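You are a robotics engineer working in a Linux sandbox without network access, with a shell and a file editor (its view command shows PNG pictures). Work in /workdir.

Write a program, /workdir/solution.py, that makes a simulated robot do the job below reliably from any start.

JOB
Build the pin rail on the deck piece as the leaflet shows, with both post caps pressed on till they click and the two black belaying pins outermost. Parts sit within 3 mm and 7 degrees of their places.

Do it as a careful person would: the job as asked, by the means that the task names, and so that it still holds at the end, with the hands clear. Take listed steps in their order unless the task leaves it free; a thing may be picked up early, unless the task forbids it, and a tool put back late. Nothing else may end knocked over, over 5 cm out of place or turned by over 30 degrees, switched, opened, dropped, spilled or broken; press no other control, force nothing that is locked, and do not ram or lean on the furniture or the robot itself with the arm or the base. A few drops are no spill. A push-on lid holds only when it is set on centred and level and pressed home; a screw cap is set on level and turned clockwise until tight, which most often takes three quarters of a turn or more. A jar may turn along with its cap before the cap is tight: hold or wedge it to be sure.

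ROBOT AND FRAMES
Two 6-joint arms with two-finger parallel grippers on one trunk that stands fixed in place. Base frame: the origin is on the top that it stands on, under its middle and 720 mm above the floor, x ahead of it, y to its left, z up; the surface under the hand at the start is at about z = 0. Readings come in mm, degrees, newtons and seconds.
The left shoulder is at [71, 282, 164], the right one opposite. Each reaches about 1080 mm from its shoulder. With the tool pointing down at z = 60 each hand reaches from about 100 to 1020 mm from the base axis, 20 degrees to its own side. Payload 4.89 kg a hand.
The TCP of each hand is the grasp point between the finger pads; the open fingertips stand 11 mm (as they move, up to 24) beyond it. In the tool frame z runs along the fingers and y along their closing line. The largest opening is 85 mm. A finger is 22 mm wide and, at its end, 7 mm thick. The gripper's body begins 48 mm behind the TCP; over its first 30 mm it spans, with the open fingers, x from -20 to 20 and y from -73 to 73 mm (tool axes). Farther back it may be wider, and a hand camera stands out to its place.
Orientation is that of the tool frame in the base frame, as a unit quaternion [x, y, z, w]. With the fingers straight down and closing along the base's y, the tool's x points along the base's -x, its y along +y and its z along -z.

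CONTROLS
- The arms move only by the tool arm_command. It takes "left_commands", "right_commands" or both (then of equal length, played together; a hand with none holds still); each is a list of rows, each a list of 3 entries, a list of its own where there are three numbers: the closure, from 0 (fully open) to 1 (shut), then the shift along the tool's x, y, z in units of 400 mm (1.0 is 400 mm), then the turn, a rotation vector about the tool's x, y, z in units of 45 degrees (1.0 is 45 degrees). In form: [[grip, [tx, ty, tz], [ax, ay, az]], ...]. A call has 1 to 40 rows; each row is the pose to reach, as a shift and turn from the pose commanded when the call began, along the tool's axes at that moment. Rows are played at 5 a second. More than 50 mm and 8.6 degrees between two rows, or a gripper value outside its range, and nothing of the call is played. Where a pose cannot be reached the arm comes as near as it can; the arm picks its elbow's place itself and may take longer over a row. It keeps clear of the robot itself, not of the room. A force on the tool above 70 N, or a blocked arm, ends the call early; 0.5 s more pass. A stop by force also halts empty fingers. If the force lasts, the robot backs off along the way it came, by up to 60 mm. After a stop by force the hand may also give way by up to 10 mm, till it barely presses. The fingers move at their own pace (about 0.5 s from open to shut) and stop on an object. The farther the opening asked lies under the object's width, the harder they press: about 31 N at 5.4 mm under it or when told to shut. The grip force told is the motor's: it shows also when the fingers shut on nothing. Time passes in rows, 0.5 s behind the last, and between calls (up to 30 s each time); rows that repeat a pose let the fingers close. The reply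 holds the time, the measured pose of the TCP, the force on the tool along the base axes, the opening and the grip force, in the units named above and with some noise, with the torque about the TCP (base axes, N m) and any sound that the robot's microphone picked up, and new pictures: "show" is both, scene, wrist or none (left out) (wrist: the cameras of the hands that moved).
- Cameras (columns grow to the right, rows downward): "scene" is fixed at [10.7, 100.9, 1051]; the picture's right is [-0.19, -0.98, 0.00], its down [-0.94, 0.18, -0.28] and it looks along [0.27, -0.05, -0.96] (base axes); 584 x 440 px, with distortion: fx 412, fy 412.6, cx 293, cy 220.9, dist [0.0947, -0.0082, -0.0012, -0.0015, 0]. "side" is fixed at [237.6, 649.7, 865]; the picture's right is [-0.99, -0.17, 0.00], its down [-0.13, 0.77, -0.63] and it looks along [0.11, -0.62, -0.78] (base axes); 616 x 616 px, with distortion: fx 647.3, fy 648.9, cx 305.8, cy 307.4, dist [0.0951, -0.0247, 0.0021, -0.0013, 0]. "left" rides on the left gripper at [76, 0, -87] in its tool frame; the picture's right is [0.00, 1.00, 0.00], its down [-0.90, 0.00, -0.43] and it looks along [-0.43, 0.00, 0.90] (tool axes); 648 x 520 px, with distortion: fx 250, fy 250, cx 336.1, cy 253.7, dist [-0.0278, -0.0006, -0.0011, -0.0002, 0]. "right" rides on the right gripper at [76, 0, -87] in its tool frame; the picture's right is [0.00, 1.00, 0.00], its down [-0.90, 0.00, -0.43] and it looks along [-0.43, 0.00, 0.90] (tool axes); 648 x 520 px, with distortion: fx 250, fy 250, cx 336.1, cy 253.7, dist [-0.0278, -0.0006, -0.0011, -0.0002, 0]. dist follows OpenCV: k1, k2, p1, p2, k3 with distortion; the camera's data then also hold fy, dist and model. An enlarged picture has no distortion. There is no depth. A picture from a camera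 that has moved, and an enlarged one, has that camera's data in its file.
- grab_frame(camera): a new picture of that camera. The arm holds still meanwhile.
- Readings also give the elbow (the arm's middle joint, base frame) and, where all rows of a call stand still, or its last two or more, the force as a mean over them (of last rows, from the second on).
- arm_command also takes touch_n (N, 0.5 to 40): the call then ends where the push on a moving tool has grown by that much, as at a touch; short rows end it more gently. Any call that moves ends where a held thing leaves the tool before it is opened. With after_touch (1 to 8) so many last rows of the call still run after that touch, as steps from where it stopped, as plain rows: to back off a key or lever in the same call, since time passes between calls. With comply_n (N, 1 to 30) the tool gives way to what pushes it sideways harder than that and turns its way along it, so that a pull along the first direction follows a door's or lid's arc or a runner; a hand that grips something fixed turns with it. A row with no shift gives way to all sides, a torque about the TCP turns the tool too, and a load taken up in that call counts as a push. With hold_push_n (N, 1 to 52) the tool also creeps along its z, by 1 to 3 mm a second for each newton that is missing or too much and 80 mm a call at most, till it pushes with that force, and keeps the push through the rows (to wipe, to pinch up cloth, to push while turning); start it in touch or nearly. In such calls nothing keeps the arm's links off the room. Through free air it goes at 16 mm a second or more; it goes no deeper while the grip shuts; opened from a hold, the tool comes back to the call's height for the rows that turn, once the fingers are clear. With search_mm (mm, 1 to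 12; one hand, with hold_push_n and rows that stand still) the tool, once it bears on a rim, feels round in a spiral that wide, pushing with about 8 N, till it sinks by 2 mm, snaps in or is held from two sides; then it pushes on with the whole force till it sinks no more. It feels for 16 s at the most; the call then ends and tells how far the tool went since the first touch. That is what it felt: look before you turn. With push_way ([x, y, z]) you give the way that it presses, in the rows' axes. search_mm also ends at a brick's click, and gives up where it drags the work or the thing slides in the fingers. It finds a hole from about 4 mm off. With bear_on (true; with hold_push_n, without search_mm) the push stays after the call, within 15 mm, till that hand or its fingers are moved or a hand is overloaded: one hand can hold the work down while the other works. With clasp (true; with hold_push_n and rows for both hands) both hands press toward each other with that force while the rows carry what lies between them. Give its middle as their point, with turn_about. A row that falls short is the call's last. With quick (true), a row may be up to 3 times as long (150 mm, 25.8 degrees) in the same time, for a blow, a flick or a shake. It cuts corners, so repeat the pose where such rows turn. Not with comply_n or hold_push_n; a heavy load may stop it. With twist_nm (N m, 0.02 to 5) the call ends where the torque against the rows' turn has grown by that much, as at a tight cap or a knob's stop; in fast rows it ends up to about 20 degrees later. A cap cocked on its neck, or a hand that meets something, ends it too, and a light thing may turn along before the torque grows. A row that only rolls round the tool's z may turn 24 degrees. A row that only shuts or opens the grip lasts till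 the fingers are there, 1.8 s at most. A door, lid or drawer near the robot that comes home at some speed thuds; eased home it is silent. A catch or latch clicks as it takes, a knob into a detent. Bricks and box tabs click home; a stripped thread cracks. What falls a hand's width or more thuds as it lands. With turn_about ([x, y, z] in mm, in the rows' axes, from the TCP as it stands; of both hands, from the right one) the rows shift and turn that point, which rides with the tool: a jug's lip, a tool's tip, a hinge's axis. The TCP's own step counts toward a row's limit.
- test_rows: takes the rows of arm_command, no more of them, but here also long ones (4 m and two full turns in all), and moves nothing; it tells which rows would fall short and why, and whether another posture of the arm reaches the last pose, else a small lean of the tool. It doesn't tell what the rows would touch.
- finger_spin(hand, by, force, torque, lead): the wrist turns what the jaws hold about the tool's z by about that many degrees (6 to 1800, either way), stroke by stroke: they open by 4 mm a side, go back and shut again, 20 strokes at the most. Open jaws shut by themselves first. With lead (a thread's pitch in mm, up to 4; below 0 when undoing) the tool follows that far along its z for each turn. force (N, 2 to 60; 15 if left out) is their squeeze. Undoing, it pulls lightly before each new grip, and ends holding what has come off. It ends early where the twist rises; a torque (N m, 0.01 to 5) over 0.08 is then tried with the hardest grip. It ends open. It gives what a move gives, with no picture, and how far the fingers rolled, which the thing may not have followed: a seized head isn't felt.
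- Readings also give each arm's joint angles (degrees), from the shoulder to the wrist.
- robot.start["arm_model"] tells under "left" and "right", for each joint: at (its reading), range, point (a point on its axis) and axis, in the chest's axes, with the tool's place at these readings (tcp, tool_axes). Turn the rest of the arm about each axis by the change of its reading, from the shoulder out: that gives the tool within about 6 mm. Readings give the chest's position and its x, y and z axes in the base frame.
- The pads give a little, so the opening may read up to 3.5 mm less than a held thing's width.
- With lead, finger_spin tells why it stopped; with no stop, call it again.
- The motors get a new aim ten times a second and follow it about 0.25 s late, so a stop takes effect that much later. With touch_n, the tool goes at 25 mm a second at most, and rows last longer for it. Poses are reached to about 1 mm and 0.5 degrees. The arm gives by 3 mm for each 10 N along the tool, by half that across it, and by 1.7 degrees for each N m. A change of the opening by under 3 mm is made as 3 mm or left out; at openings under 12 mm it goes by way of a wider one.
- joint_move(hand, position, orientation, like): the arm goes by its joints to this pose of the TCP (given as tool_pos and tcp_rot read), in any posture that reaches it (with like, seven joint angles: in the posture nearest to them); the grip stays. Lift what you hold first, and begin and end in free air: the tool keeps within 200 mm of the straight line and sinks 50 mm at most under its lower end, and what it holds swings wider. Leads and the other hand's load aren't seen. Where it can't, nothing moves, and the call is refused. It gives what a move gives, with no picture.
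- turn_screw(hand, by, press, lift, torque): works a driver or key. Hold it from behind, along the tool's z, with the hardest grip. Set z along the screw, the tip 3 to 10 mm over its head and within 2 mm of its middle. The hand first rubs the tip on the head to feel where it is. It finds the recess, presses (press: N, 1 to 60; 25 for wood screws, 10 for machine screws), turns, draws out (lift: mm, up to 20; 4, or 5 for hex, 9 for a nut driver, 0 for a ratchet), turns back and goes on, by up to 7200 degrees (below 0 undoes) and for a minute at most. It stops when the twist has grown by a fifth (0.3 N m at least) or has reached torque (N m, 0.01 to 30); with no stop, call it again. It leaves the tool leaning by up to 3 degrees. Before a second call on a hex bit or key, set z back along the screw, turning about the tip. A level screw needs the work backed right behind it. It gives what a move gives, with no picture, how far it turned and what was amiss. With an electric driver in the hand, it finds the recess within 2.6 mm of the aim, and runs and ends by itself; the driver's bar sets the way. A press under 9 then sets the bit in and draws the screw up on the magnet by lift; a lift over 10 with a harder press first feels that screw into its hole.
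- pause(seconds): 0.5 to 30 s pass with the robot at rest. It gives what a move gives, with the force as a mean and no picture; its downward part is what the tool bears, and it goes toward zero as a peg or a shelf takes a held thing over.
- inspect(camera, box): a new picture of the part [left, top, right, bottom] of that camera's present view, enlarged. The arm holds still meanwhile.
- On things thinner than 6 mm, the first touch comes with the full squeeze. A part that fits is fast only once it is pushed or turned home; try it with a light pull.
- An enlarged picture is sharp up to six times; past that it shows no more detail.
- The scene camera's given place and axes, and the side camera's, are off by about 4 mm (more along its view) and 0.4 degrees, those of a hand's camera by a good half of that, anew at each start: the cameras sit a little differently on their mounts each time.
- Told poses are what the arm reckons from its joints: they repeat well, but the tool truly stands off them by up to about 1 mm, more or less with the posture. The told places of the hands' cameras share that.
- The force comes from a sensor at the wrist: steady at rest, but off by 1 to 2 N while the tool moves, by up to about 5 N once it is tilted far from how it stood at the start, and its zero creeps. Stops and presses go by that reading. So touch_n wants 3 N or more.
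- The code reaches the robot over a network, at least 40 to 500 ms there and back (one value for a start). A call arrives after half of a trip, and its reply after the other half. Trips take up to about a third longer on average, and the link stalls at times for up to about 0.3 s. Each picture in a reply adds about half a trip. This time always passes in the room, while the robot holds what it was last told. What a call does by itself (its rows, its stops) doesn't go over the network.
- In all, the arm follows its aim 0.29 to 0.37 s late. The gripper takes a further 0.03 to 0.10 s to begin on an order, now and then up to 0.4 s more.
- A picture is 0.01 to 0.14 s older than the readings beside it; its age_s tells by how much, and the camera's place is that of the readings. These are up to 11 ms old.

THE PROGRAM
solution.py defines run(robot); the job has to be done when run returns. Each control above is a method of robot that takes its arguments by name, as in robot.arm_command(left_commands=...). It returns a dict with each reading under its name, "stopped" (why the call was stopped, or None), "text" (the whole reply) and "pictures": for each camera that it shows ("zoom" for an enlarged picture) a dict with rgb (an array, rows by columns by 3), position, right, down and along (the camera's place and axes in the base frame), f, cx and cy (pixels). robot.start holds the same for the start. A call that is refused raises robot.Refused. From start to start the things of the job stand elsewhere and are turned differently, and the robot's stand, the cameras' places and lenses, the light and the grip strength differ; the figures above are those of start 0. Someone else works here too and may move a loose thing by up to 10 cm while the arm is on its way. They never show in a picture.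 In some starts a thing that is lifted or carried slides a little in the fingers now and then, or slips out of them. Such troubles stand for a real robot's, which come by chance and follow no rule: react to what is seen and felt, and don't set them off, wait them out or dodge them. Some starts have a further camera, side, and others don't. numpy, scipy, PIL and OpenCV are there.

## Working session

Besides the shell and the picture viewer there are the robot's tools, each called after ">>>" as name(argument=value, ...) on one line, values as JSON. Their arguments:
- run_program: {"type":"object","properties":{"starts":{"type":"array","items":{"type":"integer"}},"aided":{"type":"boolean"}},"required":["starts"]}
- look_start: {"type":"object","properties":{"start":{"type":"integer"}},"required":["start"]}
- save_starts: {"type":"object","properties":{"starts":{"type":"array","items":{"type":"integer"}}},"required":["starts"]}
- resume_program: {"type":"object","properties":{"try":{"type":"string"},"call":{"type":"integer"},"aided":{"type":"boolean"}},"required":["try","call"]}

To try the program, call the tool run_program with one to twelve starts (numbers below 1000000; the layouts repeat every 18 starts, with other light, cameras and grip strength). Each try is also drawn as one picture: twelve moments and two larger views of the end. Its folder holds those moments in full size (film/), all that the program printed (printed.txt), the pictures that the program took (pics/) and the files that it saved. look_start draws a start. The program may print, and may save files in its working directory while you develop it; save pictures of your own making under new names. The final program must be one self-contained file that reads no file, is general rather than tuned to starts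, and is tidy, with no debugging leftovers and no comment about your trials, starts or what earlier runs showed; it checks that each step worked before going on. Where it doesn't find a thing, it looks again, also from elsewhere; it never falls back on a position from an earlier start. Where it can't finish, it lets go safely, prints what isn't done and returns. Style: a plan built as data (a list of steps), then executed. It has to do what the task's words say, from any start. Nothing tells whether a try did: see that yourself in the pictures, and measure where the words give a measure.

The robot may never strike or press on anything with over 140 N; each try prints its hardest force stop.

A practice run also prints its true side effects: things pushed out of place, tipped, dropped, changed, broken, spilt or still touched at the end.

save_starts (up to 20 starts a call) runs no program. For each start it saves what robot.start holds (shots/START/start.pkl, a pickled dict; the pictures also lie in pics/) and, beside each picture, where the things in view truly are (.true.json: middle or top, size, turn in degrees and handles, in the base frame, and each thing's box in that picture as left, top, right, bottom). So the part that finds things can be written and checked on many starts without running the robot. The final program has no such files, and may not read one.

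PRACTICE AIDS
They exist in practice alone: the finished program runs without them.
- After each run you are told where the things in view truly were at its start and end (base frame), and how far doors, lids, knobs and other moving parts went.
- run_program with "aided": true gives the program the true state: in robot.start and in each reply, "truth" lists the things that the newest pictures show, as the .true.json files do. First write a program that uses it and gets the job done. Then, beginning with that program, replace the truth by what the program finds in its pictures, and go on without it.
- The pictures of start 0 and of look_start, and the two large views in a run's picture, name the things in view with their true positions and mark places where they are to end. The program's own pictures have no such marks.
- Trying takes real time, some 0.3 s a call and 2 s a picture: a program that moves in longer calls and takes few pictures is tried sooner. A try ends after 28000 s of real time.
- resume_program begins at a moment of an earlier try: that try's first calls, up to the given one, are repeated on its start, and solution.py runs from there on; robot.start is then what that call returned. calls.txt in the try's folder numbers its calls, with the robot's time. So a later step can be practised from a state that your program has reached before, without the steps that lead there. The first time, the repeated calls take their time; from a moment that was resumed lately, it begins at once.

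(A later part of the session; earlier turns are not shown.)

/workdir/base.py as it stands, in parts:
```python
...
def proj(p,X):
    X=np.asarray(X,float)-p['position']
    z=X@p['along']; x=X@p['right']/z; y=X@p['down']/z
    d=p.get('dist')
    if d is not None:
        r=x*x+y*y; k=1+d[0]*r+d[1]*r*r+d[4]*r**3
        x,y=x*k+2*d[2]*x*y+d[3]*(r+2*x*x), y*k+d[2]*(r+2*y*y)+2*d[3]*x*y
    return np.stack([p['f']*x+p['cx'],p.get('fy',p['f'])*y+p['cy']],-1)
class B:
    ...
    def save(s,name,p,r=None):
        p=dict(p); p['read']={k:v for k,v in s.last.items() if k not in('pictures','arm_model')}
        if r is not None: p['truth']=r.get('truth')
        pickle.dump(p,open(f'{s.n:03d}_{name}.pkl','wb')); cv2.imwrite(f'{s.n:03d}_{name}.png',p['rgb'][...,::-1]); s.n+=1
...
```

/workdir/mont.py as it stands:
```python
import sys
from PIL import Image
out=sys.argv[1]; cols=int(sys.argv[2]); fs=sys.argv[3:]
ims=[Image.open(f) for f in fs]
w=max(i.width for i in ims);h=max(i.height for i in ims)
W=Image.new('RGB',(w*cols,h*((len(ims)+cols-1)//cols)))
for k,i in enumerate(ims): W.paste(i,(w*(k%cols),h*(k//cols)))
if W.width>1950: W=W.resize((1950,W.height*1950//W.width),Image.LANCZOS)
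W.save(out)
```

>>> run_program(starts=[4,9,14,17], aided=true)

```text
start 4: the program ran to its end; ended at 82 s after 77 calls; force stops 0; side effects: none; picture: runs/005_start4/film.png
truly, at the start (base frame, mm): bitt post middle [390.0, 175.0, 60.0], turned -90.0 degrees; bitt post middle [390.0, 230.0, 60.0], turned -90.0 degrees; pin rail middle [202.0, 36.0, 15.0], turned 120.0 degrees; iron belaying pin middle [395.0, -230.0, 40.0], turned -90.0 degrees; wooden belaying pin middle [395.0, -175.0, 40.0], turned -90.0 degrees; wooden belaying pin middle [330.0, -175.0, 40.0], turned -90.0 degrees; wooden belaying pin middle [330.0, -230.0, 40.0], turned -90.0 degrees; wooden belaying pin middle [265.0, -230.0, 40.0], turned -90.0 degrees; iron belaying pin middle [265.0, -175.0, 40.0], turned -90.0 degrees; post cap middle [344.0, 274.0, 12.0], turned -67.0 degrees; post cap middle [337.0, 228.0, 21.0], turned 99.0 degrees; pin rail leaflet middle [613.0, -18.0, 133.0], turned -87.0 degrees; deck piece middle [330.0, 0.0, 22.0], turned -90.0 degrees
truly, at the end (base frame, mm): bitt post middle [390.0, 175.0, 60.0], turned -90.0 degrees; bitt post middle [390.0, 230.0, 60.0], turned -90.0 degrees; pin rail middle [202.0, 36.0, 15.0], turned 120.0 degrees; iron belaying pin middle [395.0, -230.0, 40.0], turned -90.0 degrees; wooden belaying pin middle [395.0, -175.0, 40.0], turned -90.0 degrees; wooden belaying pin middle [330.0, -175.0, 40.0], turned -90.0 degrees; wooden belaying pin middle [330.0, -230.0, 40.0], turned -90.0 degrees; wooden belaying pin middle [265.0, -230.0, 40.0], turned -90.0 degrees; iron belaying pin middle [265.0, -175.0, 40.0], turned -90.0 degrees; post cap middle [344.0, 274.0, 12.0], turned -67.0 degrees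; post cap middle [337.0, 228.0, 21.0], turned 99.0 degrees; deck piece middle [330.0, 0.0, 22.0], turned -90.0 degrees; pin rail board middle [340.0, 0.0, 16.0], turned -90.0 degrees; pin rail leaflet middle [613.0, -18.0, 133.0], turned -87.0 degrees
ne
right to [410.   0. 180.] err [-0.4 -0.2  0.9] [0.11 0.   0.  ] F [-0.4, 0.4, -0.2] gap 85.2 0.1 J [36.0, 9.7, 0.0, 104.4, 114.2, 89.9, 36.0] t 39.7 None
right to [330.  60. 200.] err [-0.2 -0.1  0. ] [-0.03 -0.32  0.02] F [0.2, -0.2, 0.0] gap 85.2 0.2 J [46.6, 9.1, 0.0, 102.1, 111.5, 90.2, -33.3] t 43.4 None
right to [330. -60. 200.] err [-0.4  0.2 -0.8] [-0.09  0.07  0.23] F [-0.1, 0.9, -0.3] gap 85.2 0.1 J [35.9, -4.5, 0.0, 116.4, 111.7, 90.0, 115.7] t 49.2 None
right to [360. -90. 180.] err [-0.2 -0.7  0.2] [0.27 0.   0.  ] F [0.9, 1.4, 0.3] gap 85.2 0.0 J [13.2, -13.1, 0.0, 134.0, 128.5, 60.7, 15.1] t 52.9 None
right to [440.   0. 140.] err [-0.6 -0.8  0.1] [-0.14 -0.09 -0.08] F [-0.6, -0.6, 1.2] gap 85.2 0.2 J [28.1, 26.2, 0.0, 86.4, 85.7, 76.4, 25.0] t 55.6 None
right to [ 400. -330.  330.] err [-1.2 -0.4 -0.7] [ 0.23 -0.34 -0.23] F [0.1, 1.0, -0.5] gap 85.2 0.1 J [-7.8, -23.5, 0.0, 111.0, 87.8, 89.7, -7.7] t 58.6 None
right to [ 300. -120.  330.] err [-0.6 -0.3 -0.2] [-0.08 -0.16 -0.32] F [2.8, 2.4, 2.3] gap 85.2 0.1 J [-19.5, -23.1, 0.0, 131.6, 18.8, 19.2, -89.9] t 61.6 None
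left to [300. 100. 230.] err [-0.9  0.4  0.4] [0.   0.   0.11] F [0.2, 0.0, 0.5] gap 85.2 0.0 J [33.6, -13.9, 0.0, 119.3, 105.4, 90.0, 33.7] t 64.1 None
left to [240. 100. 230.] err [0.2 0.4 0.4] [ 0.24  0.08 -0.08] F [0.9, -0.3, 0.2] gap 85.2 0.2 J [39.3, -19.0, 0.0, 122.7, 103.6, 90.1, -50.8] t 67.8 None
left to [240. 100. 230.] err [0.2 0.4 0.3] [ 0.24  0.08 -0.  ] F [0.9, -0.3, 0.2] gap 85.2 0.0 J [39.3, -19.0, 0.0, 122.7, 103.6, 90.1, -50.8] t 69.2 None
left to [240. 100. 230.] err [0.2 0.4 0.3] [ 0.24  0.08 -0.  ] F [0.8, -0.2, 0.3] gap 45.2 0.0 J [39.3, -19.0, 0.0, 122.7, 103.6, 90.1, -50.8] t 70.8 None
left to [240. 100. 230.] err [0.2 0.4 0.3] [ 0.24  0.08 -0.  ] F [0.7, -0.2, 0.1] gap 20.4 0.1 J [39.3, -19.0, 0.0, 122.7, 103.6, 90.1, -50.8] t 72.5 None
left to [240. 100. 230.] err [0.2 0.4 0.3] [ 0.24  0.08 -0.  ] F [1.0, -0.3, 0.1] gap 0.0 24.1 J [39.3, -19.0, 0.0, 122.7, 103.6, 90.1, -50.8] t 74.0 None
left to [400. 330. 330.] err [0.5 0.5 0.4] [-0.23  0.    0.  ] F [0.9, -0.5, 0.4] gap 85.2 0.1 J [-7.8, -23.1, 0.0, 110.5, 87.4, 89.8, -7.8] t 77.3 None
right to [ 250. -150.  250.] err [ 0.3 -0.3  0. ] [ 0.   -0.02 -0.08] F [1.0, 1.6, 2.5] gap 85.2 0.0 J [-4.2, -7.9, 0.0, 122.3, 50.1, 52.0, -73.5] t 79.7 None
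right to [280. -30. 200.] err [-0.4  0.  -0.7] [ 0.1  -0.33 -0.  ] F [-1.2, 0.0, 2.8] gap 85.2 0.0 J [25.7, 17.0, 0.0, 98.4, 61.1, 59.7, -70.1] t 81.9 None

start 9: the program ran to its end; ended at 120 s after 77 calls; force stops 0; side effects: none; picture: runs/005_start9/film.png
truly, at the start (base frame, mm): bitt post middle [390.0, 175.0, 60.0], turned -90.0 degrees; bitt post middle [390.0, 230.0, 60.0], turned -90.0 degrees; pin rail middle [238.0, 85.0, 16.0], turned 80.0 degrees; iron belaying pin middle [395.0, -230.0, 40.0], turned -90.0 degrees; wooden belaying pin middle [395.0, -175.0, 40.0], turned -90.0 degrees; wooden belaying pin middle [330.0, -175.0, 40.0], turned -90.0 degrees; wooden belaying pin middle [330.0, -230.0, 40.0], turned -90.0 degrees; wooden belaying pin middle [265.0, -230.0, 40.0], turned -90.0 degrees; iron belaying pin middle [265.0, -175.0, 40.0], turned -90.0 degrees; post cap middle [366.0, 275.0, 12.0], turned 73.0 degrees; post cap middle [271.0, 257.0, 21.0], turned 50.0 degrees; pin rail leaflet middle [616.0, 3.0, 133.0], turned -86.0 degrees; deck piece middle [330.0, 0.0, 22.0], turned -90.0 degrees
truly, at the end (base frame, mm): bitt post middle [390.0, 175.0, 60.0], turned -90.0 degrees; bitt post middle [390.0, 230.0, 60.0], turned -90.0 degrees; pin rail middle [238.0, 85.0, 16.0], turned 80.0 degrees; iron belaying pin middle [395.0, -230.0, 40.0], turned -90.0 degrees; wooden belaying pin middle [395.0, -175.0, 40.0], turned -90.0 degrees; wooden belaying pin middle [330.0, -175.0, 40.0], turned -90.0 degrees; wooden belaying pin middle [330.0, -230.0, 40.0], turned -90.0 degrees; wooden belaying pin middle [265.0, -230.0, 40.0], turned -90.0 degrees; iron belaying pin middle [265.0, -175.0, 40.0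], turned -90.0 degrees; post cap middle [366.0, 275.0, 12.0], turned 73.0 degrees; post cap middle [271.0, 257.0, 21.0], turned 50.0 degrees; deck piece middle [330.0, 0.0, 22.0], turned -90.0 degrees; pin rail board middle [340.0, 0.0, 16.0], turned -90.0 degrees; pin rail leaflet middle [616.0, 3.0, 133.0], turned -86.0 degrees
-0.1  0.7] [0.   0.11 0.11] F [-0.6, 0.0, -0.2] gap 85.1 0.0 J [36.0, 9.8, 0.0, 104.3, 114.0, 90.0, 35.9] t 60.4 None
right to [330.  60. 200.] err [ 0.1 -0.8 -0.3] [-0.16  0.01  0.02] F [-0.2, -0.5, -0.4] gap 85.1 0.1 J [46.5, 9.3, 0.0, 101.9, 111.1, 90.1, -33.5] t 65.6 None
right to [330. -60. 200.] err [-0.4 -0.6 -0.1] [ 0.01 -0.16  0.14] F [0.1, 0.6, -0.7] gap 85.1 0.1 J [35.8, -4.8, 0.0, 116.6, 111.9, 90.1, 115.7] t 72.9 None
right to [360. -90. 180.] err [-0.5 -0.5  0.6] [ 0.02 -0.36  0.02] F [-2.5, 0.3, -1.5] gap 85.1 0.0 J [13.3, -13.2, 0.0, 134.1, 128.8, 60.9, 15.3] t 78.1 None
right to [440.   0. 140.] err [ 0.1 -0.2  0.3] [ 0.14 -0.09  0.08] F [-1.0, -1.5, -0.2] gap 85.1 0.1 J [28.1, 26.2, 0.0, 86.2, 85.6, 76.3, 24.7] t 82.4 None
right to [ 400. -330.  330.] err [-0.1 -1.  -0.2] [0.34 0.23 0.  ] F [-0.2, 0.2, -0.5] gap 85.1 0.0 J [-7.9, -23.0, 0.0, 110.5, 87.3, 89.8, -7.9] t 86.9 None
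right to [ 300. -120.  330.] err [ 0.5 -0.5  0.3] [-0.16 -0.16  0.  ] F [-4.3, -0.2, -2.5] gap 85.1 0.1 J [-19.4, -22.9, 0.0, 131.4, 19.2, 19.4, -89.5] t 90.4 None
left to [300. 100. 230.] err [-0.1  0.5  0.2] [ 0.23  0.23 -0.34] F [0.7, 0.3, -0.1] gap 85.1 0.1 J [33.5, -13.6, 0.0, 119.0, 105.2, 90.0, 33.2] t 93.4 None
left to [240. 100. 230.] err [-0.6  0.5  0.3] [ 0.08 -0.08 -0.16] F [0.2, 0.1, -0.6] gap 85.1 0.1 J [39.3, -19.2, 0.0, 122.9, 103.7, 90.1, -50.8] t 98.7 None
left to [240. 100. 230.] err [-0.5  0.5  0.3] [ 0.08 -0.08 -0.16] F [0.4, 0.1, -0.4] gap 85.1 0.0 J [39.3, -19.1, 0.0, 122.9, 103.7, 90.1, -50.7] t 101.0 None
left to [240. 100. 230.] err [-0.5  0.5  0.3] [ 0.08 -0.08 -0.16] F [0.5, -0.1, -0.4] gap 45.2 0.1 J [39.3, -19.1, 0.0, 122.9, 103.7, 90.1, -50.7] t 103.6 None
left to [240. 100. 230.] err [-0.5  0.5  0.3] [ 0.08 -0.08 -0.16] F [0.7, 0.2, -0.7] gap 20.3 0.0 J [39.3, -19.1, 0.0, 122.9, 103.7, 90.1, -50.7] t 106.3 None
left to [240. 100. 230.] err [-0.5  0.5  0.3] [ 0.08 -0.08 -0.16] F [0.5, 0.2, -0.4] gap 0.0 25.3 J [39.3, -19.1, 0.0, 122.9, 103.7, 90.1, -50.7] t 108.8 None
left to [400. 330. 330.] err [0.4 0.9 0.6] [ 0.    0.23 -0.23] F [0.4, 0.0, 0.6] gap 85.1 0.1 J [-7.7, -23.0, 0.0, 110.4, 87.3, 90.0, -8.0] t 113.0 None
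right to [ 250. -150.  250.] err [-0.3 -0.8 -0.1] [ 0.17 -0.02  0.02] F [-3.7, -0.5, -1.1] gap 85.1 0.2 J [-4.3, -7.9, 0.0, 122.4, 50.0, 52.1, -73.8] t 115.9 None
right to [280. -30. 200.] err [-0.4 -0.3 -0.5] [-0.01  0.05  0.08] F [-1.1, -2.1, -0.6] gap 85.1 0.1 J [25.7, 17.2, 0.0, 98.2, 60.7, 59.7, -70.3] t 119.1 None

start 14: the program ran to its end; ended at 109 s after 77 calls; force stops 0; side effects: none; picture: runs/005_start14/film.png
truly, at the start (base frame, mm): bitt post middle [390.0, 275.0, 60.0], turned -90.0 degrees; bitt post middle [390.0, 330.0, 60.0], turned -90.0 degrees; pin rail middle [219.0, 134.0, 16.0], turned -73.0 degrees; iron belaying pin middle [395.0, -130.0, 40.0], turned -90.0 degrees; wooden belaying pin middle [395.0, -75.0, 40.0], turned -90.0 degrees; wooden belaying pin middle [330.0, -75.0, 40.0], turned -90.0 degrees; wooden belaying pin middle [330.0, -130.0, 40.0], turned -90.0 degrees; wooden belaying pin middle [265.0, -130.0, 40.0], turned -90.0 degrees; iron belaying pin middle [265.0, -75.0, 40.0], turned -90.0 degrees; post cap middle [201.0, 334.0, 12.0], turned -120.0 degrees; post cap middle [277.0, 287.0, 21.0], turned -8.0 degrees; pin rail leaflet middle [622.0, -16.0, 133.0], turned -88.0 degrees; deck piece middle [330.0, 100.0, 22.0], turned -90.0 degrees; pin rail board middle [340.0, 100.0, 16.0], turned -90.0 degrees
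truly, at the end (base frame, mm): bitt post middle [390.0, 275.0, 60.0], turned -90.0 degrees; bitt post middle [390.0, 330.0, 60.0], turned -90.0 degrees; pin rail middle [219.0, 134.0, 16.0], turned -73.0 degrees; iron belaying pin middle [395.0, -130.0, 40.0], turned -90.0 degrees; wooden belaying pin middle [395.0, -75.0, 40.0], turned -90.0 degrees; wooden belaying pin middle [330.0, -75.0, 40.0], turned -90.0 degrees; wooden belaying pin middle [330.0, -130.0, 40.0], turned -90.0 degrees; wooden belaying pin middle [265.0, -130.0, 40.0], turned -90.0 degrees; iron belaying pin middle [265.0, -75.0, 40.0], turned -90.0 degrees; post cap middle [201.0, 334.0, 12.0], turned -120.0 degrees; post cap middle [277.0, 287.0, 21.0], turned -8.0 degrees; deck piece middle [330.0, 100.0, 22.0], turned -90.0 degrees; pin rail board middle [340.0, 100.0, 16.0], turned -90.0 degrees; pin rail leaflet middle [622.0, -16.0, 133.0], turned -88.0 degrees
129.4, 44.0, 26.0, -56.7] t 82.3 stopped in row 12 (right hand): the arm was blocked; the commanded pose is now the measured one
clock: 82.3
left_tool_pos: [399.9, 330.0, 330.2]
left_tcp_rot: [-0.001, 1.0, 0.0, 0.0]
left_force: [-0.4, -0.3, 0.0]
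left_torque: [0.03, -0.06, 0.01]
left_finger_gap: 85.1
left_grip_force: 0.0
left_joint angles: [-7.5, -23.1, 0.0, 110.6, 87.5, 90.0, -7.5]
left_elbow: [-103.9, 391.0, 555.1]
right_tool_pos: [315.1, -142.0, 330.0]
right_tcp_rot: [-0.005, 0.794, 0.607, 0.001]
right_force: [0.1, -0.6, 0.2]
right_torque: [0.0, 0.02, -0.02]
right_finger_gap: 85.1
right_grip_force: 0.0
right_joint angles: [-21.1, -32.0, 0.0, 129.4, 44.0, 26.0, -56.7]
right_elbow: [-147.9, -332.0, 524.1]
right joints allow a turn about the tool's z of: [230.0, -120.0]
the right forearm leant on something, up to 63 N
chest position: [0.1, -0.2, 164.1]
chest axes: [[1.0, 0.0, 0.0], [0.0, 1.0, 0.0], [0.0, 0.0, 1.0]]
hardest press of base, trunk or arm so far: 63 N
stops so far: 2
stopped in row 12 (right hand): the arm was blocked; the commanded pose is now the measured one
left to [300. 100. 230.] err [ 0.  -0.1 -0.4] [0. 0. 0.] F [0.2, 0.4, 0.8] gap 85.1 0.1 J [33.6, -13.7, 0.0, 119.3, 105.6, 90.0, 33.6] t 85.1 None
left to [240. 100. 230.] err [ 0.1 -0.6  0. ] [-0.08  0.24 -0.  ] F [0.3, -1.1, 0.5] gap 85.1 0.1 J [39.2, -19.0, 0.0, 122.8, 103.7, 89.8, -50.8] t 89.9 None
left to [240. 100. 230.] err [ 0.1 -0.6 -0.1] [-0.08  0.24 -0.  ] F [0.3, -0.4, 0.6] gap 85.1 0.0 J [39.2, -19.0, 0.0, 122.8, 103.7, 89.8, -50.8] t 92.0 None
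left to [240. 100. 230.] err [ 0.1 -0.6 -0.1] [-0.08  0.24 -0.  ] F [0.5, -0.7, 0.3] gap 45.1 0.0 J [39.2, -19.0, 0.0, 122.8, 103.7, 89.8, -50.8] t 94.4 None
left to [240. 100. 230.] err [ 0.1 -0.6 -0.1] [-0.08  0.24 -0.  ] F [0.4, -0.4, 0.5] gap 20.3 0.0 J [39.2, -19.0, 0.0, 122.8, 103.7, 89.8, -50.8] t 96.7 None
left to [240. 100. 230.] err [ 0.1 -0.6 -0.1] [-0.08  0.24 -0.  ] F [0.4, -0.5, 0.4] gap 0.0 30.8 J [39.2, -19.0, 0.0, 122.8, 103.7, 89.8, -50.8] t 99.0 None
left to [400. 330. 330.] err [ 0.  -0.3  0.5] [-0.11  0.11  0.23] F [-0.1, -0.6, 0.0] gap 85.1 0.1 J [-7.6, -23.0, 0.0, 110.4, 87.3, 89.9, -7.4] t 102.9 None
right to [ 250. -150.  250.] err [ 0.4  0.2 -0.2] [ 0.17 -0.02  0.02] F [1.7, 0.1, -0.5] gap 85.1 0.1 J [-4.1, -7.7, 0.0, 122.3, 50.2, 52.0, -73.6] t 105.5 None
right to [280. -30. 200.] err [-0.7  0.2  0.2] [0.25 0.13 0.03] F [1.9, -0.7, -0.1] gap 85.1 0.1 J [25.7, 17.2, 0.0, 98.2, 60.6, 59.5, -70.6] t 108.4 None

start 17: the program ran to its end; ended at 112 s after 77 calls; force stops 0; side effects: none; picture: runs/005_start17/film.png
truly, at the start (base frame, mm): bitt post middle [290.0, 225.0, 60.0], turned -90.0 degrees; bitt post middle [290.0, 280.0, 60.0], turned -90.0 degrees; pin rail middle [101.0, 43.0, 11.0], turned 89.0 degrees; iron belaying pin middle [295.0, -180.0, 40.0], turned -90.0 degrees; wooden belaying pin middle [295.0, -125.0, 40.0], turned -90.0 degrees; wooden belaying pin middle [230.0, -125.0, 40.0], turned -90.0 degrees; wooden belaying pin middle [230.0, -180.0, 40.0], turned -90.0 degrees; wooden belaying pin middle [165.0, -180.0, 40.0], turned -90.0 degrees; iron belaying pin middle [165.0, -125.0, 40.0], turned -90.0 degrees; post cap middle [249.0, 307.0, 21.0], turned -45.0 degrees; post cap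 middle [116.0, 216.0, 21.0], turned 102.0 degrees; pin rail leaflet middle [505.0, 73.0, 133.0], turned -92.0 degrees; deck piece middle [230.0, 50.0, 22.0], turned -90.0 degrees
truly, at the end (base frame, mm): bitt post middle [290.0, 225.0, 60.0], turned -90.0 degrees; bitt post middle [290.0, 280.0, 60.0], turned -90.0 degrees; pin rail middle [101.0, 43.0, 11.0], turned 89.0 degrees; iron belaying pin middle [295.0, -180.0, 40.0], turned -90.0 degrees; wooden belaying pin middle [295.0, -125.0, 40.0], turned -90.0 degrees; wooden belaying pin middle [230.0, -125.0, 40.0], turned -90.0 degrees; wooden belaying pin middle [230.0, -180.0, 40.0], turned -90.0 degrees; wooden belaying pin middle [165.0, -180.0, 40.0], turned -90.0 degrees; iron belaying pin middle [165.0, -125.0, 40.0], turned -90.0 degrees; post cap middle [249.0, 307.0, 21.0], turned -45.0 degrees; post cap middle [116.0, 216.0, 21.0], turned 102.0 degrees; deck piece middle [230.0, 50.0, 22.0], turned -90.0 degrees; pin rail board middle [240.0, 50.0, 16.0], turned -90.0 degrees; pin rail leaflet middle [505.0, 73.0, 133.0], turned -92.0 degrees
 to [310.  50. 180.] err [-0.1  0.3  0.6] [0.11 0.23 0.  ] F [-0.1, 0.4, 0.0] gap 85.1 0.1 J [47.3, 7.9, 0.0, 106.5, 114.4, 89.8, 47.3] t 56.1 None
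right to [230. 110. 200.] err [-0.2  0.2  0.4] [0.09 0.07 0.02] F [0.4, -0.2, 0.3] gap 85.1 0.1 J [58.3, 10.0, 0.0, 101.0, 111.0, 89.9, -21.7] t 61.0 None
right to [230. -10. 200.] err [-0.3  0.3  0.1] [-0.07 -0.09 -0.02] F [0.3, 0.4, 0.5] gap 85.1 0.0 J [50.0, -5.5, 0.0, 117.1, 111.6, 90.0, 129.9] t 68.0 None
right to [260. -40. 180.] err [0.1 0.6 0.4] [ 0.02  0.14 -0.08] F [1.1, 0.5, -0.7] gap 85.1 0.0 J [28.2, -18.1, 0.0, 139.5, 136.7, 63.8, 31.9] t 72.9 None
right to [340.  50. 140.] err [ 0.  -0.3 -0.1] [-0.03  0.13 -0.11] F [-0.3, -0.5, 1.3] gap 85.1 0.0 J [37.0, 21.8, 0.0, 93.5, 90.5, 72.4, 33.2] t 76.9 None
right to [ 400. -330.  330.] err [-0.4  0.3 -0.3] [0.34 0.11 0.  ] F [0.1, 0.1, 0.1] gap 85.1 0.0 J [-7.8, -23.1, 0.0, 110.6, 87.4, 89.7, -7.7] t 81.2 None
right to [ 300. -120.  330.] err [0.2 0.1 0.3] [-0.32 -0.16  0.  ] F [1.3, 0.6, -1.6] gap 85.1 0.2 J [-19.2, -23.0, 0.0, 131.4, 19.2, 19.2, -89.4] t 84.7 None
left to [300. 100. 230.] err [-0.5 -0.2 -0.4] [0.   0.   0.11] F [0.2, 0.0, 0.2] gap 85.1 0.0 J [33.6, -13.7, 0.0, 119.2, 105.5, 90.0, 33.7] t 87.5 None
left to [240. 100. 230.] err [ 0.3 -0.4 -0.4] [ 0.08  0.08 -0.  ] F [0.7, -0.5, 0.1] gap 85.1 0.1 J [39.2, -18.9, 0.0, 122.8, 103.8, 89.9, -50.8] t 92.5 None
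left to [240. 100. 230.] err [ 0.3 -0.4 -0.4] [ 0.08  0.08 -0.  ] F [0.9, 0.0, 0.4] gap 85.1 0.0 J [39.2, -18.9, 0.0, 122.8, 103.8, 89.9, -50.8] t 94.8 None
left to [240. 100. 230.] err [ 0.3 -0.4 -0.4] [ 0.08  0.08 -0.  ] F [0.5, 0.0, 0.0] gap 45.3 0.1 J [39.2, -18.9, 0.0, 122.8, 103.8, 89.9, -50.8] t 97.2 None
left to [240. 100. 230.] err [ 0.3 -0.4 -0.4] [ 0.08  0.08 -0.  ] F [0.7, -0.3, 0.2] gap 20.5 0.1 J [39.2, -18.9, 0.0, 122.8, 103.8, 89.9, -50.8] t 99.5 None
left to [240. 100. 230.] err [ 0.3 -0.4 -0.4] [ 0.08  0.08 -0.  ] F [0.8, -0.4, 0.2] gap 0.0 23.7 J [39.2, -18.9, 0.0, 122.8, 103.8, 89.9, -50.8] t 101.9 None
left to [400. 330. 330.] err [-0.4  0.8 -0.1] [-0.23  0.11  0.  ] F [0.4, -0.2, 0.2] gap 85.1 0.0 J [-7.9, -23.2, 0.0, 110.6, 87.4, 89.8, -7.8] t 105.8 None
right to [ 250. -150.  250.] err [0.2 0.3 0.1] [-0.1   0.22 -0.05] F [0.4, 0.4, 1.0] gap 85.1 0.0 J [-4.1, -7.8, 0.0, 122.3, 50.1, 51.9, -73.3] t 108.6 None
right to [280. -30. 200.] err [-0.5  0.3 -0.1] [-0.21  0.29  0.01] F [-0.6, -1.2, 3.0] gap 85.1 0.0 J [25.7, 17.3, 0.0, 98.1, 60.5, 59.6, -70.2] t 111.5 None
```

```bash
cd /workdir; for s in 4 9 14 17; do ls -l --time-style=full-iso runs/005_start$s/*.pkl | awk '{print $7}' | sed -n '1p;$p' | tr '\n' ' '; echo; done; grep -E 'TEST|REFUSED' runs/005_start4/printed.txt | cut -c1-900; grep -E -B1 -A0 'stopped in' runs/005_start14/printed.txt | cut -c1-300; grep -E 'leant|elbow' runs/005_start14/printed.txt; R=runs/005_start4; ls $R/*.png | tail -11; python3 mont.py tmp/m0.png 3 $R/001*.png $R/002*.png $R/032*.png $R/034*.png $R/035*.png $R/037*.png $R/039*.png $R/040*.png runs/005_start14/film/08*.png
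```

```text
08:29:03.210460600 08:30:02.962111675 
08:29:04.928565789 08:30:21.232339245 
08:29:04.694109218 08:30:20.004797037 
08:29:05.319381898 08:30:18.598112335 
TEST left [330, 0, 200] 0.09 {'stopped': None, 'text': 'every row is in reach', 'every row is in reach': ''}
TEST left [101, 43, 30] 0.09 {'stopped': None, 'text': 'every row is in reach', 'every row is in reach': ''}
TEST left [30, 0, 30] 0.15 {'stopped': None, 'text': "left hand would fall short: row 1, 2 (row 1: the arm would meet the robot's body; short by 10.0 mm and 2.0 degrees; no clear posture reaches the last pose from here)", 'left hand would fall short': "row 1, 2 (row 1: the arm would meet the robot's body; short by 10.0 mm and 2.0 degrees; no clear posture reaches the last pose from here)"}
TEST left [201, 334, 30] 0.12 {'stopped': None, 'text': "left hand would fall short: row 2 (row 2: the arm would meet the robot's body; short by 125.0 mm and 0.0 degrees; no clear posture reaches the last pose from here; it does with the tool turned by [13.0, 7.0, 0.0] degrees about the base axes)", 'left hand would fall short': "row 2 (row 2: the arm would meet the robot's body; short by 125.0 mm and 0.0 degrees; no clear posture reaches the last pose from here; it does with the tool turned by [13.0, 7.0, 0.0] degrees about the base axes)"}
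TEST left [246, 322, 30] 0.14 {'stopped': None, 'text': "left hand would fall short: row 2 (row 2: the arm would meet the robot's body; short by 35.0 mm and 0.0 degrees; no clear posture reaches the last pose from here; it does with the tool turned by [13.0, 7.0, 0.0] degrees about the base axes)", 'left hand would fall short': "row 2 (row 2: the arm would meet the robot's body; short by 35.0 mm and 0.0 degrees; no clear posture reaches the last pose from here; it does with the tool turned by [13.0, 7.0, 0.0] degrees about the base axes)"}
TEST left [116, 216, 35] 0.1 {'stopped': None, 'text': "left hand would fall short: row 2 (row 2: the arm would meet the robot's body; short by 30.0 mm and 0.0 degrees; no clear posture reaches the last pose from here; it does with the tool turned by [0.0, -15.0, 0.0] degrees about the base axes)", 'left hand would fall short': "row 2 (row 2: the arm would meet the robot's body; short by 30.0 mm and 0.0 degrees; no clear posture reaches the last pose from here; it does with the tool turned by [0.0, -15.0, 0.0] degrees about the base axes)"}
TEST right [201, 334, 30] 0.15 {'stopped': None, 'text': 'right hand would fall short: row 2, 3 (row 2: the arm would meet the other arm; short by 100.0 mm and 0.0 degrees; no clear posture reaches the last pose from here; it does with the tool turned by [-11.0, 11.0, 0.0] degrees about the base axes)', 'right hand would fall short': 'row 2, 3 (row 2: the arm would meet the other arm; short by 100.0 mm and 0.0 degrees; no clear posture reaches the last pose from here; it does with the tool turned by [-11.0, 11.0, 0.0] degrees about the base axes)'}
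TEST left [400, -300, 330] 0.11 {'stopped': None, 'text': 'left hand would fall short: row 1 (row 1: the arm would meet the other arm; short by 52.0 mm and 0.0 degrees; no clear posture reaches the last pose from here; it does with the tool turned by [-15.0, 0.0, 0.0] degrees about the base axes)', 'left hand would fall short': 'row 1 (row 1: the arm would meet the other arm; short by 52.0 mm and 0.0 degrees; no clear posture reaches the last pose from here; it does with the tool turned by [-15.0, 0.0, 0.0] degrees about the base axes)'}
left to [400. 330. 330.] err [0.  0.2 0.3] [-0.11 -0.11  0.11] F [0.2, -0.8, 0.4] gap 85.1 0.0 J [-7.7, -23.1, 0.0, 110.6, 87.5, 89.9, -7.6] t 41.5 None
right to [ 330. -400.  250.] err [14.6 27.4 18.7] [ 0.22 -7.27 -0.06] F [0.3, -0.8, 0.3] gap 85.1 0.0 J [-13.5, -17.2, 0.0, 113.1, 73.7, 95.0, -12.6] t 44.1 stopped in row 6 (right hand): the arm was blocked (forearm on something outside); the commanded pose is now the measured one
--
stops so far: 1
stopped in row 6 (right hand): the arm was blocked (forearm on something outside); the commanded pose is now the measured one
--
right to [ 400. -330.  330.] err [-0.3  0.2 -0.2] [0.11 0.   0.11] F [-0.4, 0.0, 0.6] gap 85.1 0.1 J [-7.6, -23.1, 0.0, 110.6, 87.5, 89.9, -7.7] t 78.3 None
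right to [ 300. -120.  330.] err [ 15.1 -22.    0. ] [-15.21  -0.49   0.33] F [0.1, -0.6, 0.2] gap 85.1 0.0 J [-21.1, -32.0, 0.0, 129.4, 44.0, 26.0, -56.7] t 82.3 stopped in row 12 (right hand): the arm was blocked; the commanded pose is now the measured one
--
stops so far: 2
stopped in row 12 (right hand): the arm was blocked; the commanded pose is now the measured one
left_elbow: [-103.9, 391.0, 555.1]
right_elbow: [-60.9, -383.9, 569.9]
the right forearm leant on something, up to 35 N
left_elbow: [-103.9, 391.0, 555.1]
right_elbow: [-147.9, -332.0, 524.1]
the right forearm leant on something, up to 63 N
runs/005_start4/031_zrightdeck.png
runs/005_start4/032_right.png
runs/005_start4/033_zrighthand.png
runs/005_start4/034_right.png
runs/005_start4/035_zrighthand85.png
runs/005_start4/036_zrighthand45.png
runs/005_start4/037_zrighthand20.png
runs/005_start4/038_zrighthand0.png
runs/005_start4/039_rightstand.png
runs/005_start4/040_rightstand.png
runs/005_start4/film.png
```

View /workdir/tmp/m0.png

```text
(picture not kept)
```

```bash
cd /workdir; cat > tmp/meas.py <<'EOF'
import sys; sys.path.insert(0,'/workdir')
from base import *
np.set_printoptions(precision=1,suppress=True)
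L=lambda n,s=4: pickle.load(open(f'runs/005_start{s}/'+n+'.pkl','rb'))
def ray(p,u,v):
    K=np.array([[p['f'],0,p['cx']],[0,p.get('fy',p['f']),p['cy']],[0,0,1]])
    x,y=cv2.undistortPoints(np.array([[[u,v]]],float),K,np.array(p.get('dist',np.zeros(5))))[0,0]
    return p['along']+p['right']*x+p['down']*y
def on(p,u,v,k,z):
    d=ray(p,u,v); return p['position']+d*(z-p['position'][k])/d[k]
def rect(p,o,e1,e2,r1,r2,s=4):
    a,z=np.meshgrid(np.arange(r1[0],r1[1],1/s),np.arange(r2[0],r2[1],1/s))
    X=o+a[...,None]*e1+z[...,None]*e2
    uv=proj(p,X).astype(np.float32)
    im=cv2.remap(p['rgb'],uv[...,0],uv[...,1],cv2.INTER_CUBIC)[...,::-1].copy()
    im=(255*(im/255)**.6).astype(np.uint8)
    for k in range(r2[0],r2[1],20):
        y=int((k-r2[0])*s); cv2.line(im,(0,y),(2000,y),(0,255,255)); cv2.putText(im,str(k),(2,y-2),0,.4,(0,0,255))
    for k in range(r1[0],r1[1],20):
        y=int((k-r1[0])*s); cv2.line(im,(y,0),(y,2000),(0,255,255)); cv2.putText(im,str(k),(y+2,12),0,.4,(0,0,255))
    return im
def tool(p,h): return np.array(p['read'][h+'_tool_pos']),Rot.from_quat(p['read'][h+'_tcp_rot']).as_matrix()
ims=[]
p=L('033_zrighthand');o,R=tool(p,'left'); ims.append(rect(p,o,R[:,0],R[:,2],(-80,120),(-200,40),3))
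for n in('036_zrighthand45','038_zrighthand0'):
    p=L(n);o,R=tool(p,'left'); ims.append(rect(p,o-R[:,0]*11,R[:,1],R[:,2],(-80,80),(-200,40),3))
p=L('039_rightstand'); ims.append(rect(p,np.zeros(3),np.array([1.,0,0]),np.array([0,0,-1.]),(-100,120),(-460,20),1.5))
cv2.imwrite('tmp/m0.png',np.hstack(ims))
s=pickle.load(open('shots/14/start.pkl','rb')); m=s['arm_model']['right']
for q in([-13.5,-17.2,0,113.1,73.7,95,-12.6],[-21.1, -32.0, 0.0, 129.4, 44.0, 26.0, -56.7]):
    R=np.eye(3);t=np.zeros(3);out=[]
    for i in range(7):
        P=np.array(m['point'][i]); out.append(R@P+t+[0,0,164])
        r=Rot.from_rotvec(np.array(m['axis'][i])*(q[i]-m['at'][i]),degrees=True).as_matrix()
        t=t+R@(P-r@P);R=R@r
    print(np.array(out)[3:], R@m['tcp']+t+[0,0,164])
for i,uvs in [(14,[(478,68),(52,101)]),(0,[(497,39),(83,105)]),(11,[(470,73),(48,80)]),(17,[(456,87),(86,118)])]:
    p=pickle.load(open(f'shots/{i}/start.pkl','rb'))['pictures']['scene']
    print(i,[on(p,*uv,2,0) for uv in uvs])
EOF
python3 tmp/meas.py
```

```text
[[ -60.6 -383.9  570. ]
 [ 318.6 -474.8  529.6]
 [ 348.2 -351.4  529.6]
 [ 399.6 -372.7  399.6]] [ 344.7 -372.3  268.6]
[[-147.6 -332.4  524.4]
 [ 215.1 -472.3  473.8]
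 [ 260.8 -353.9  473.8]
 [ 315.9 -278.9  367.5]] [ 315.3 -141.7  330.3]
14 [array([ 656.1, -479.7,    0. ]), array([773.7, 664.5,   0. ])]
0 [array([ 739.9, -648.2,    0. ]), array([752.9, 555.2,   0. ])]
11 [array([ 703.3, -538.5,    0. ]), array([746.3, 558.9,   0. ])]
17 [array([ 652.1, -550. ,    0. ]), array([668. , 603.4,   0. ])]
```

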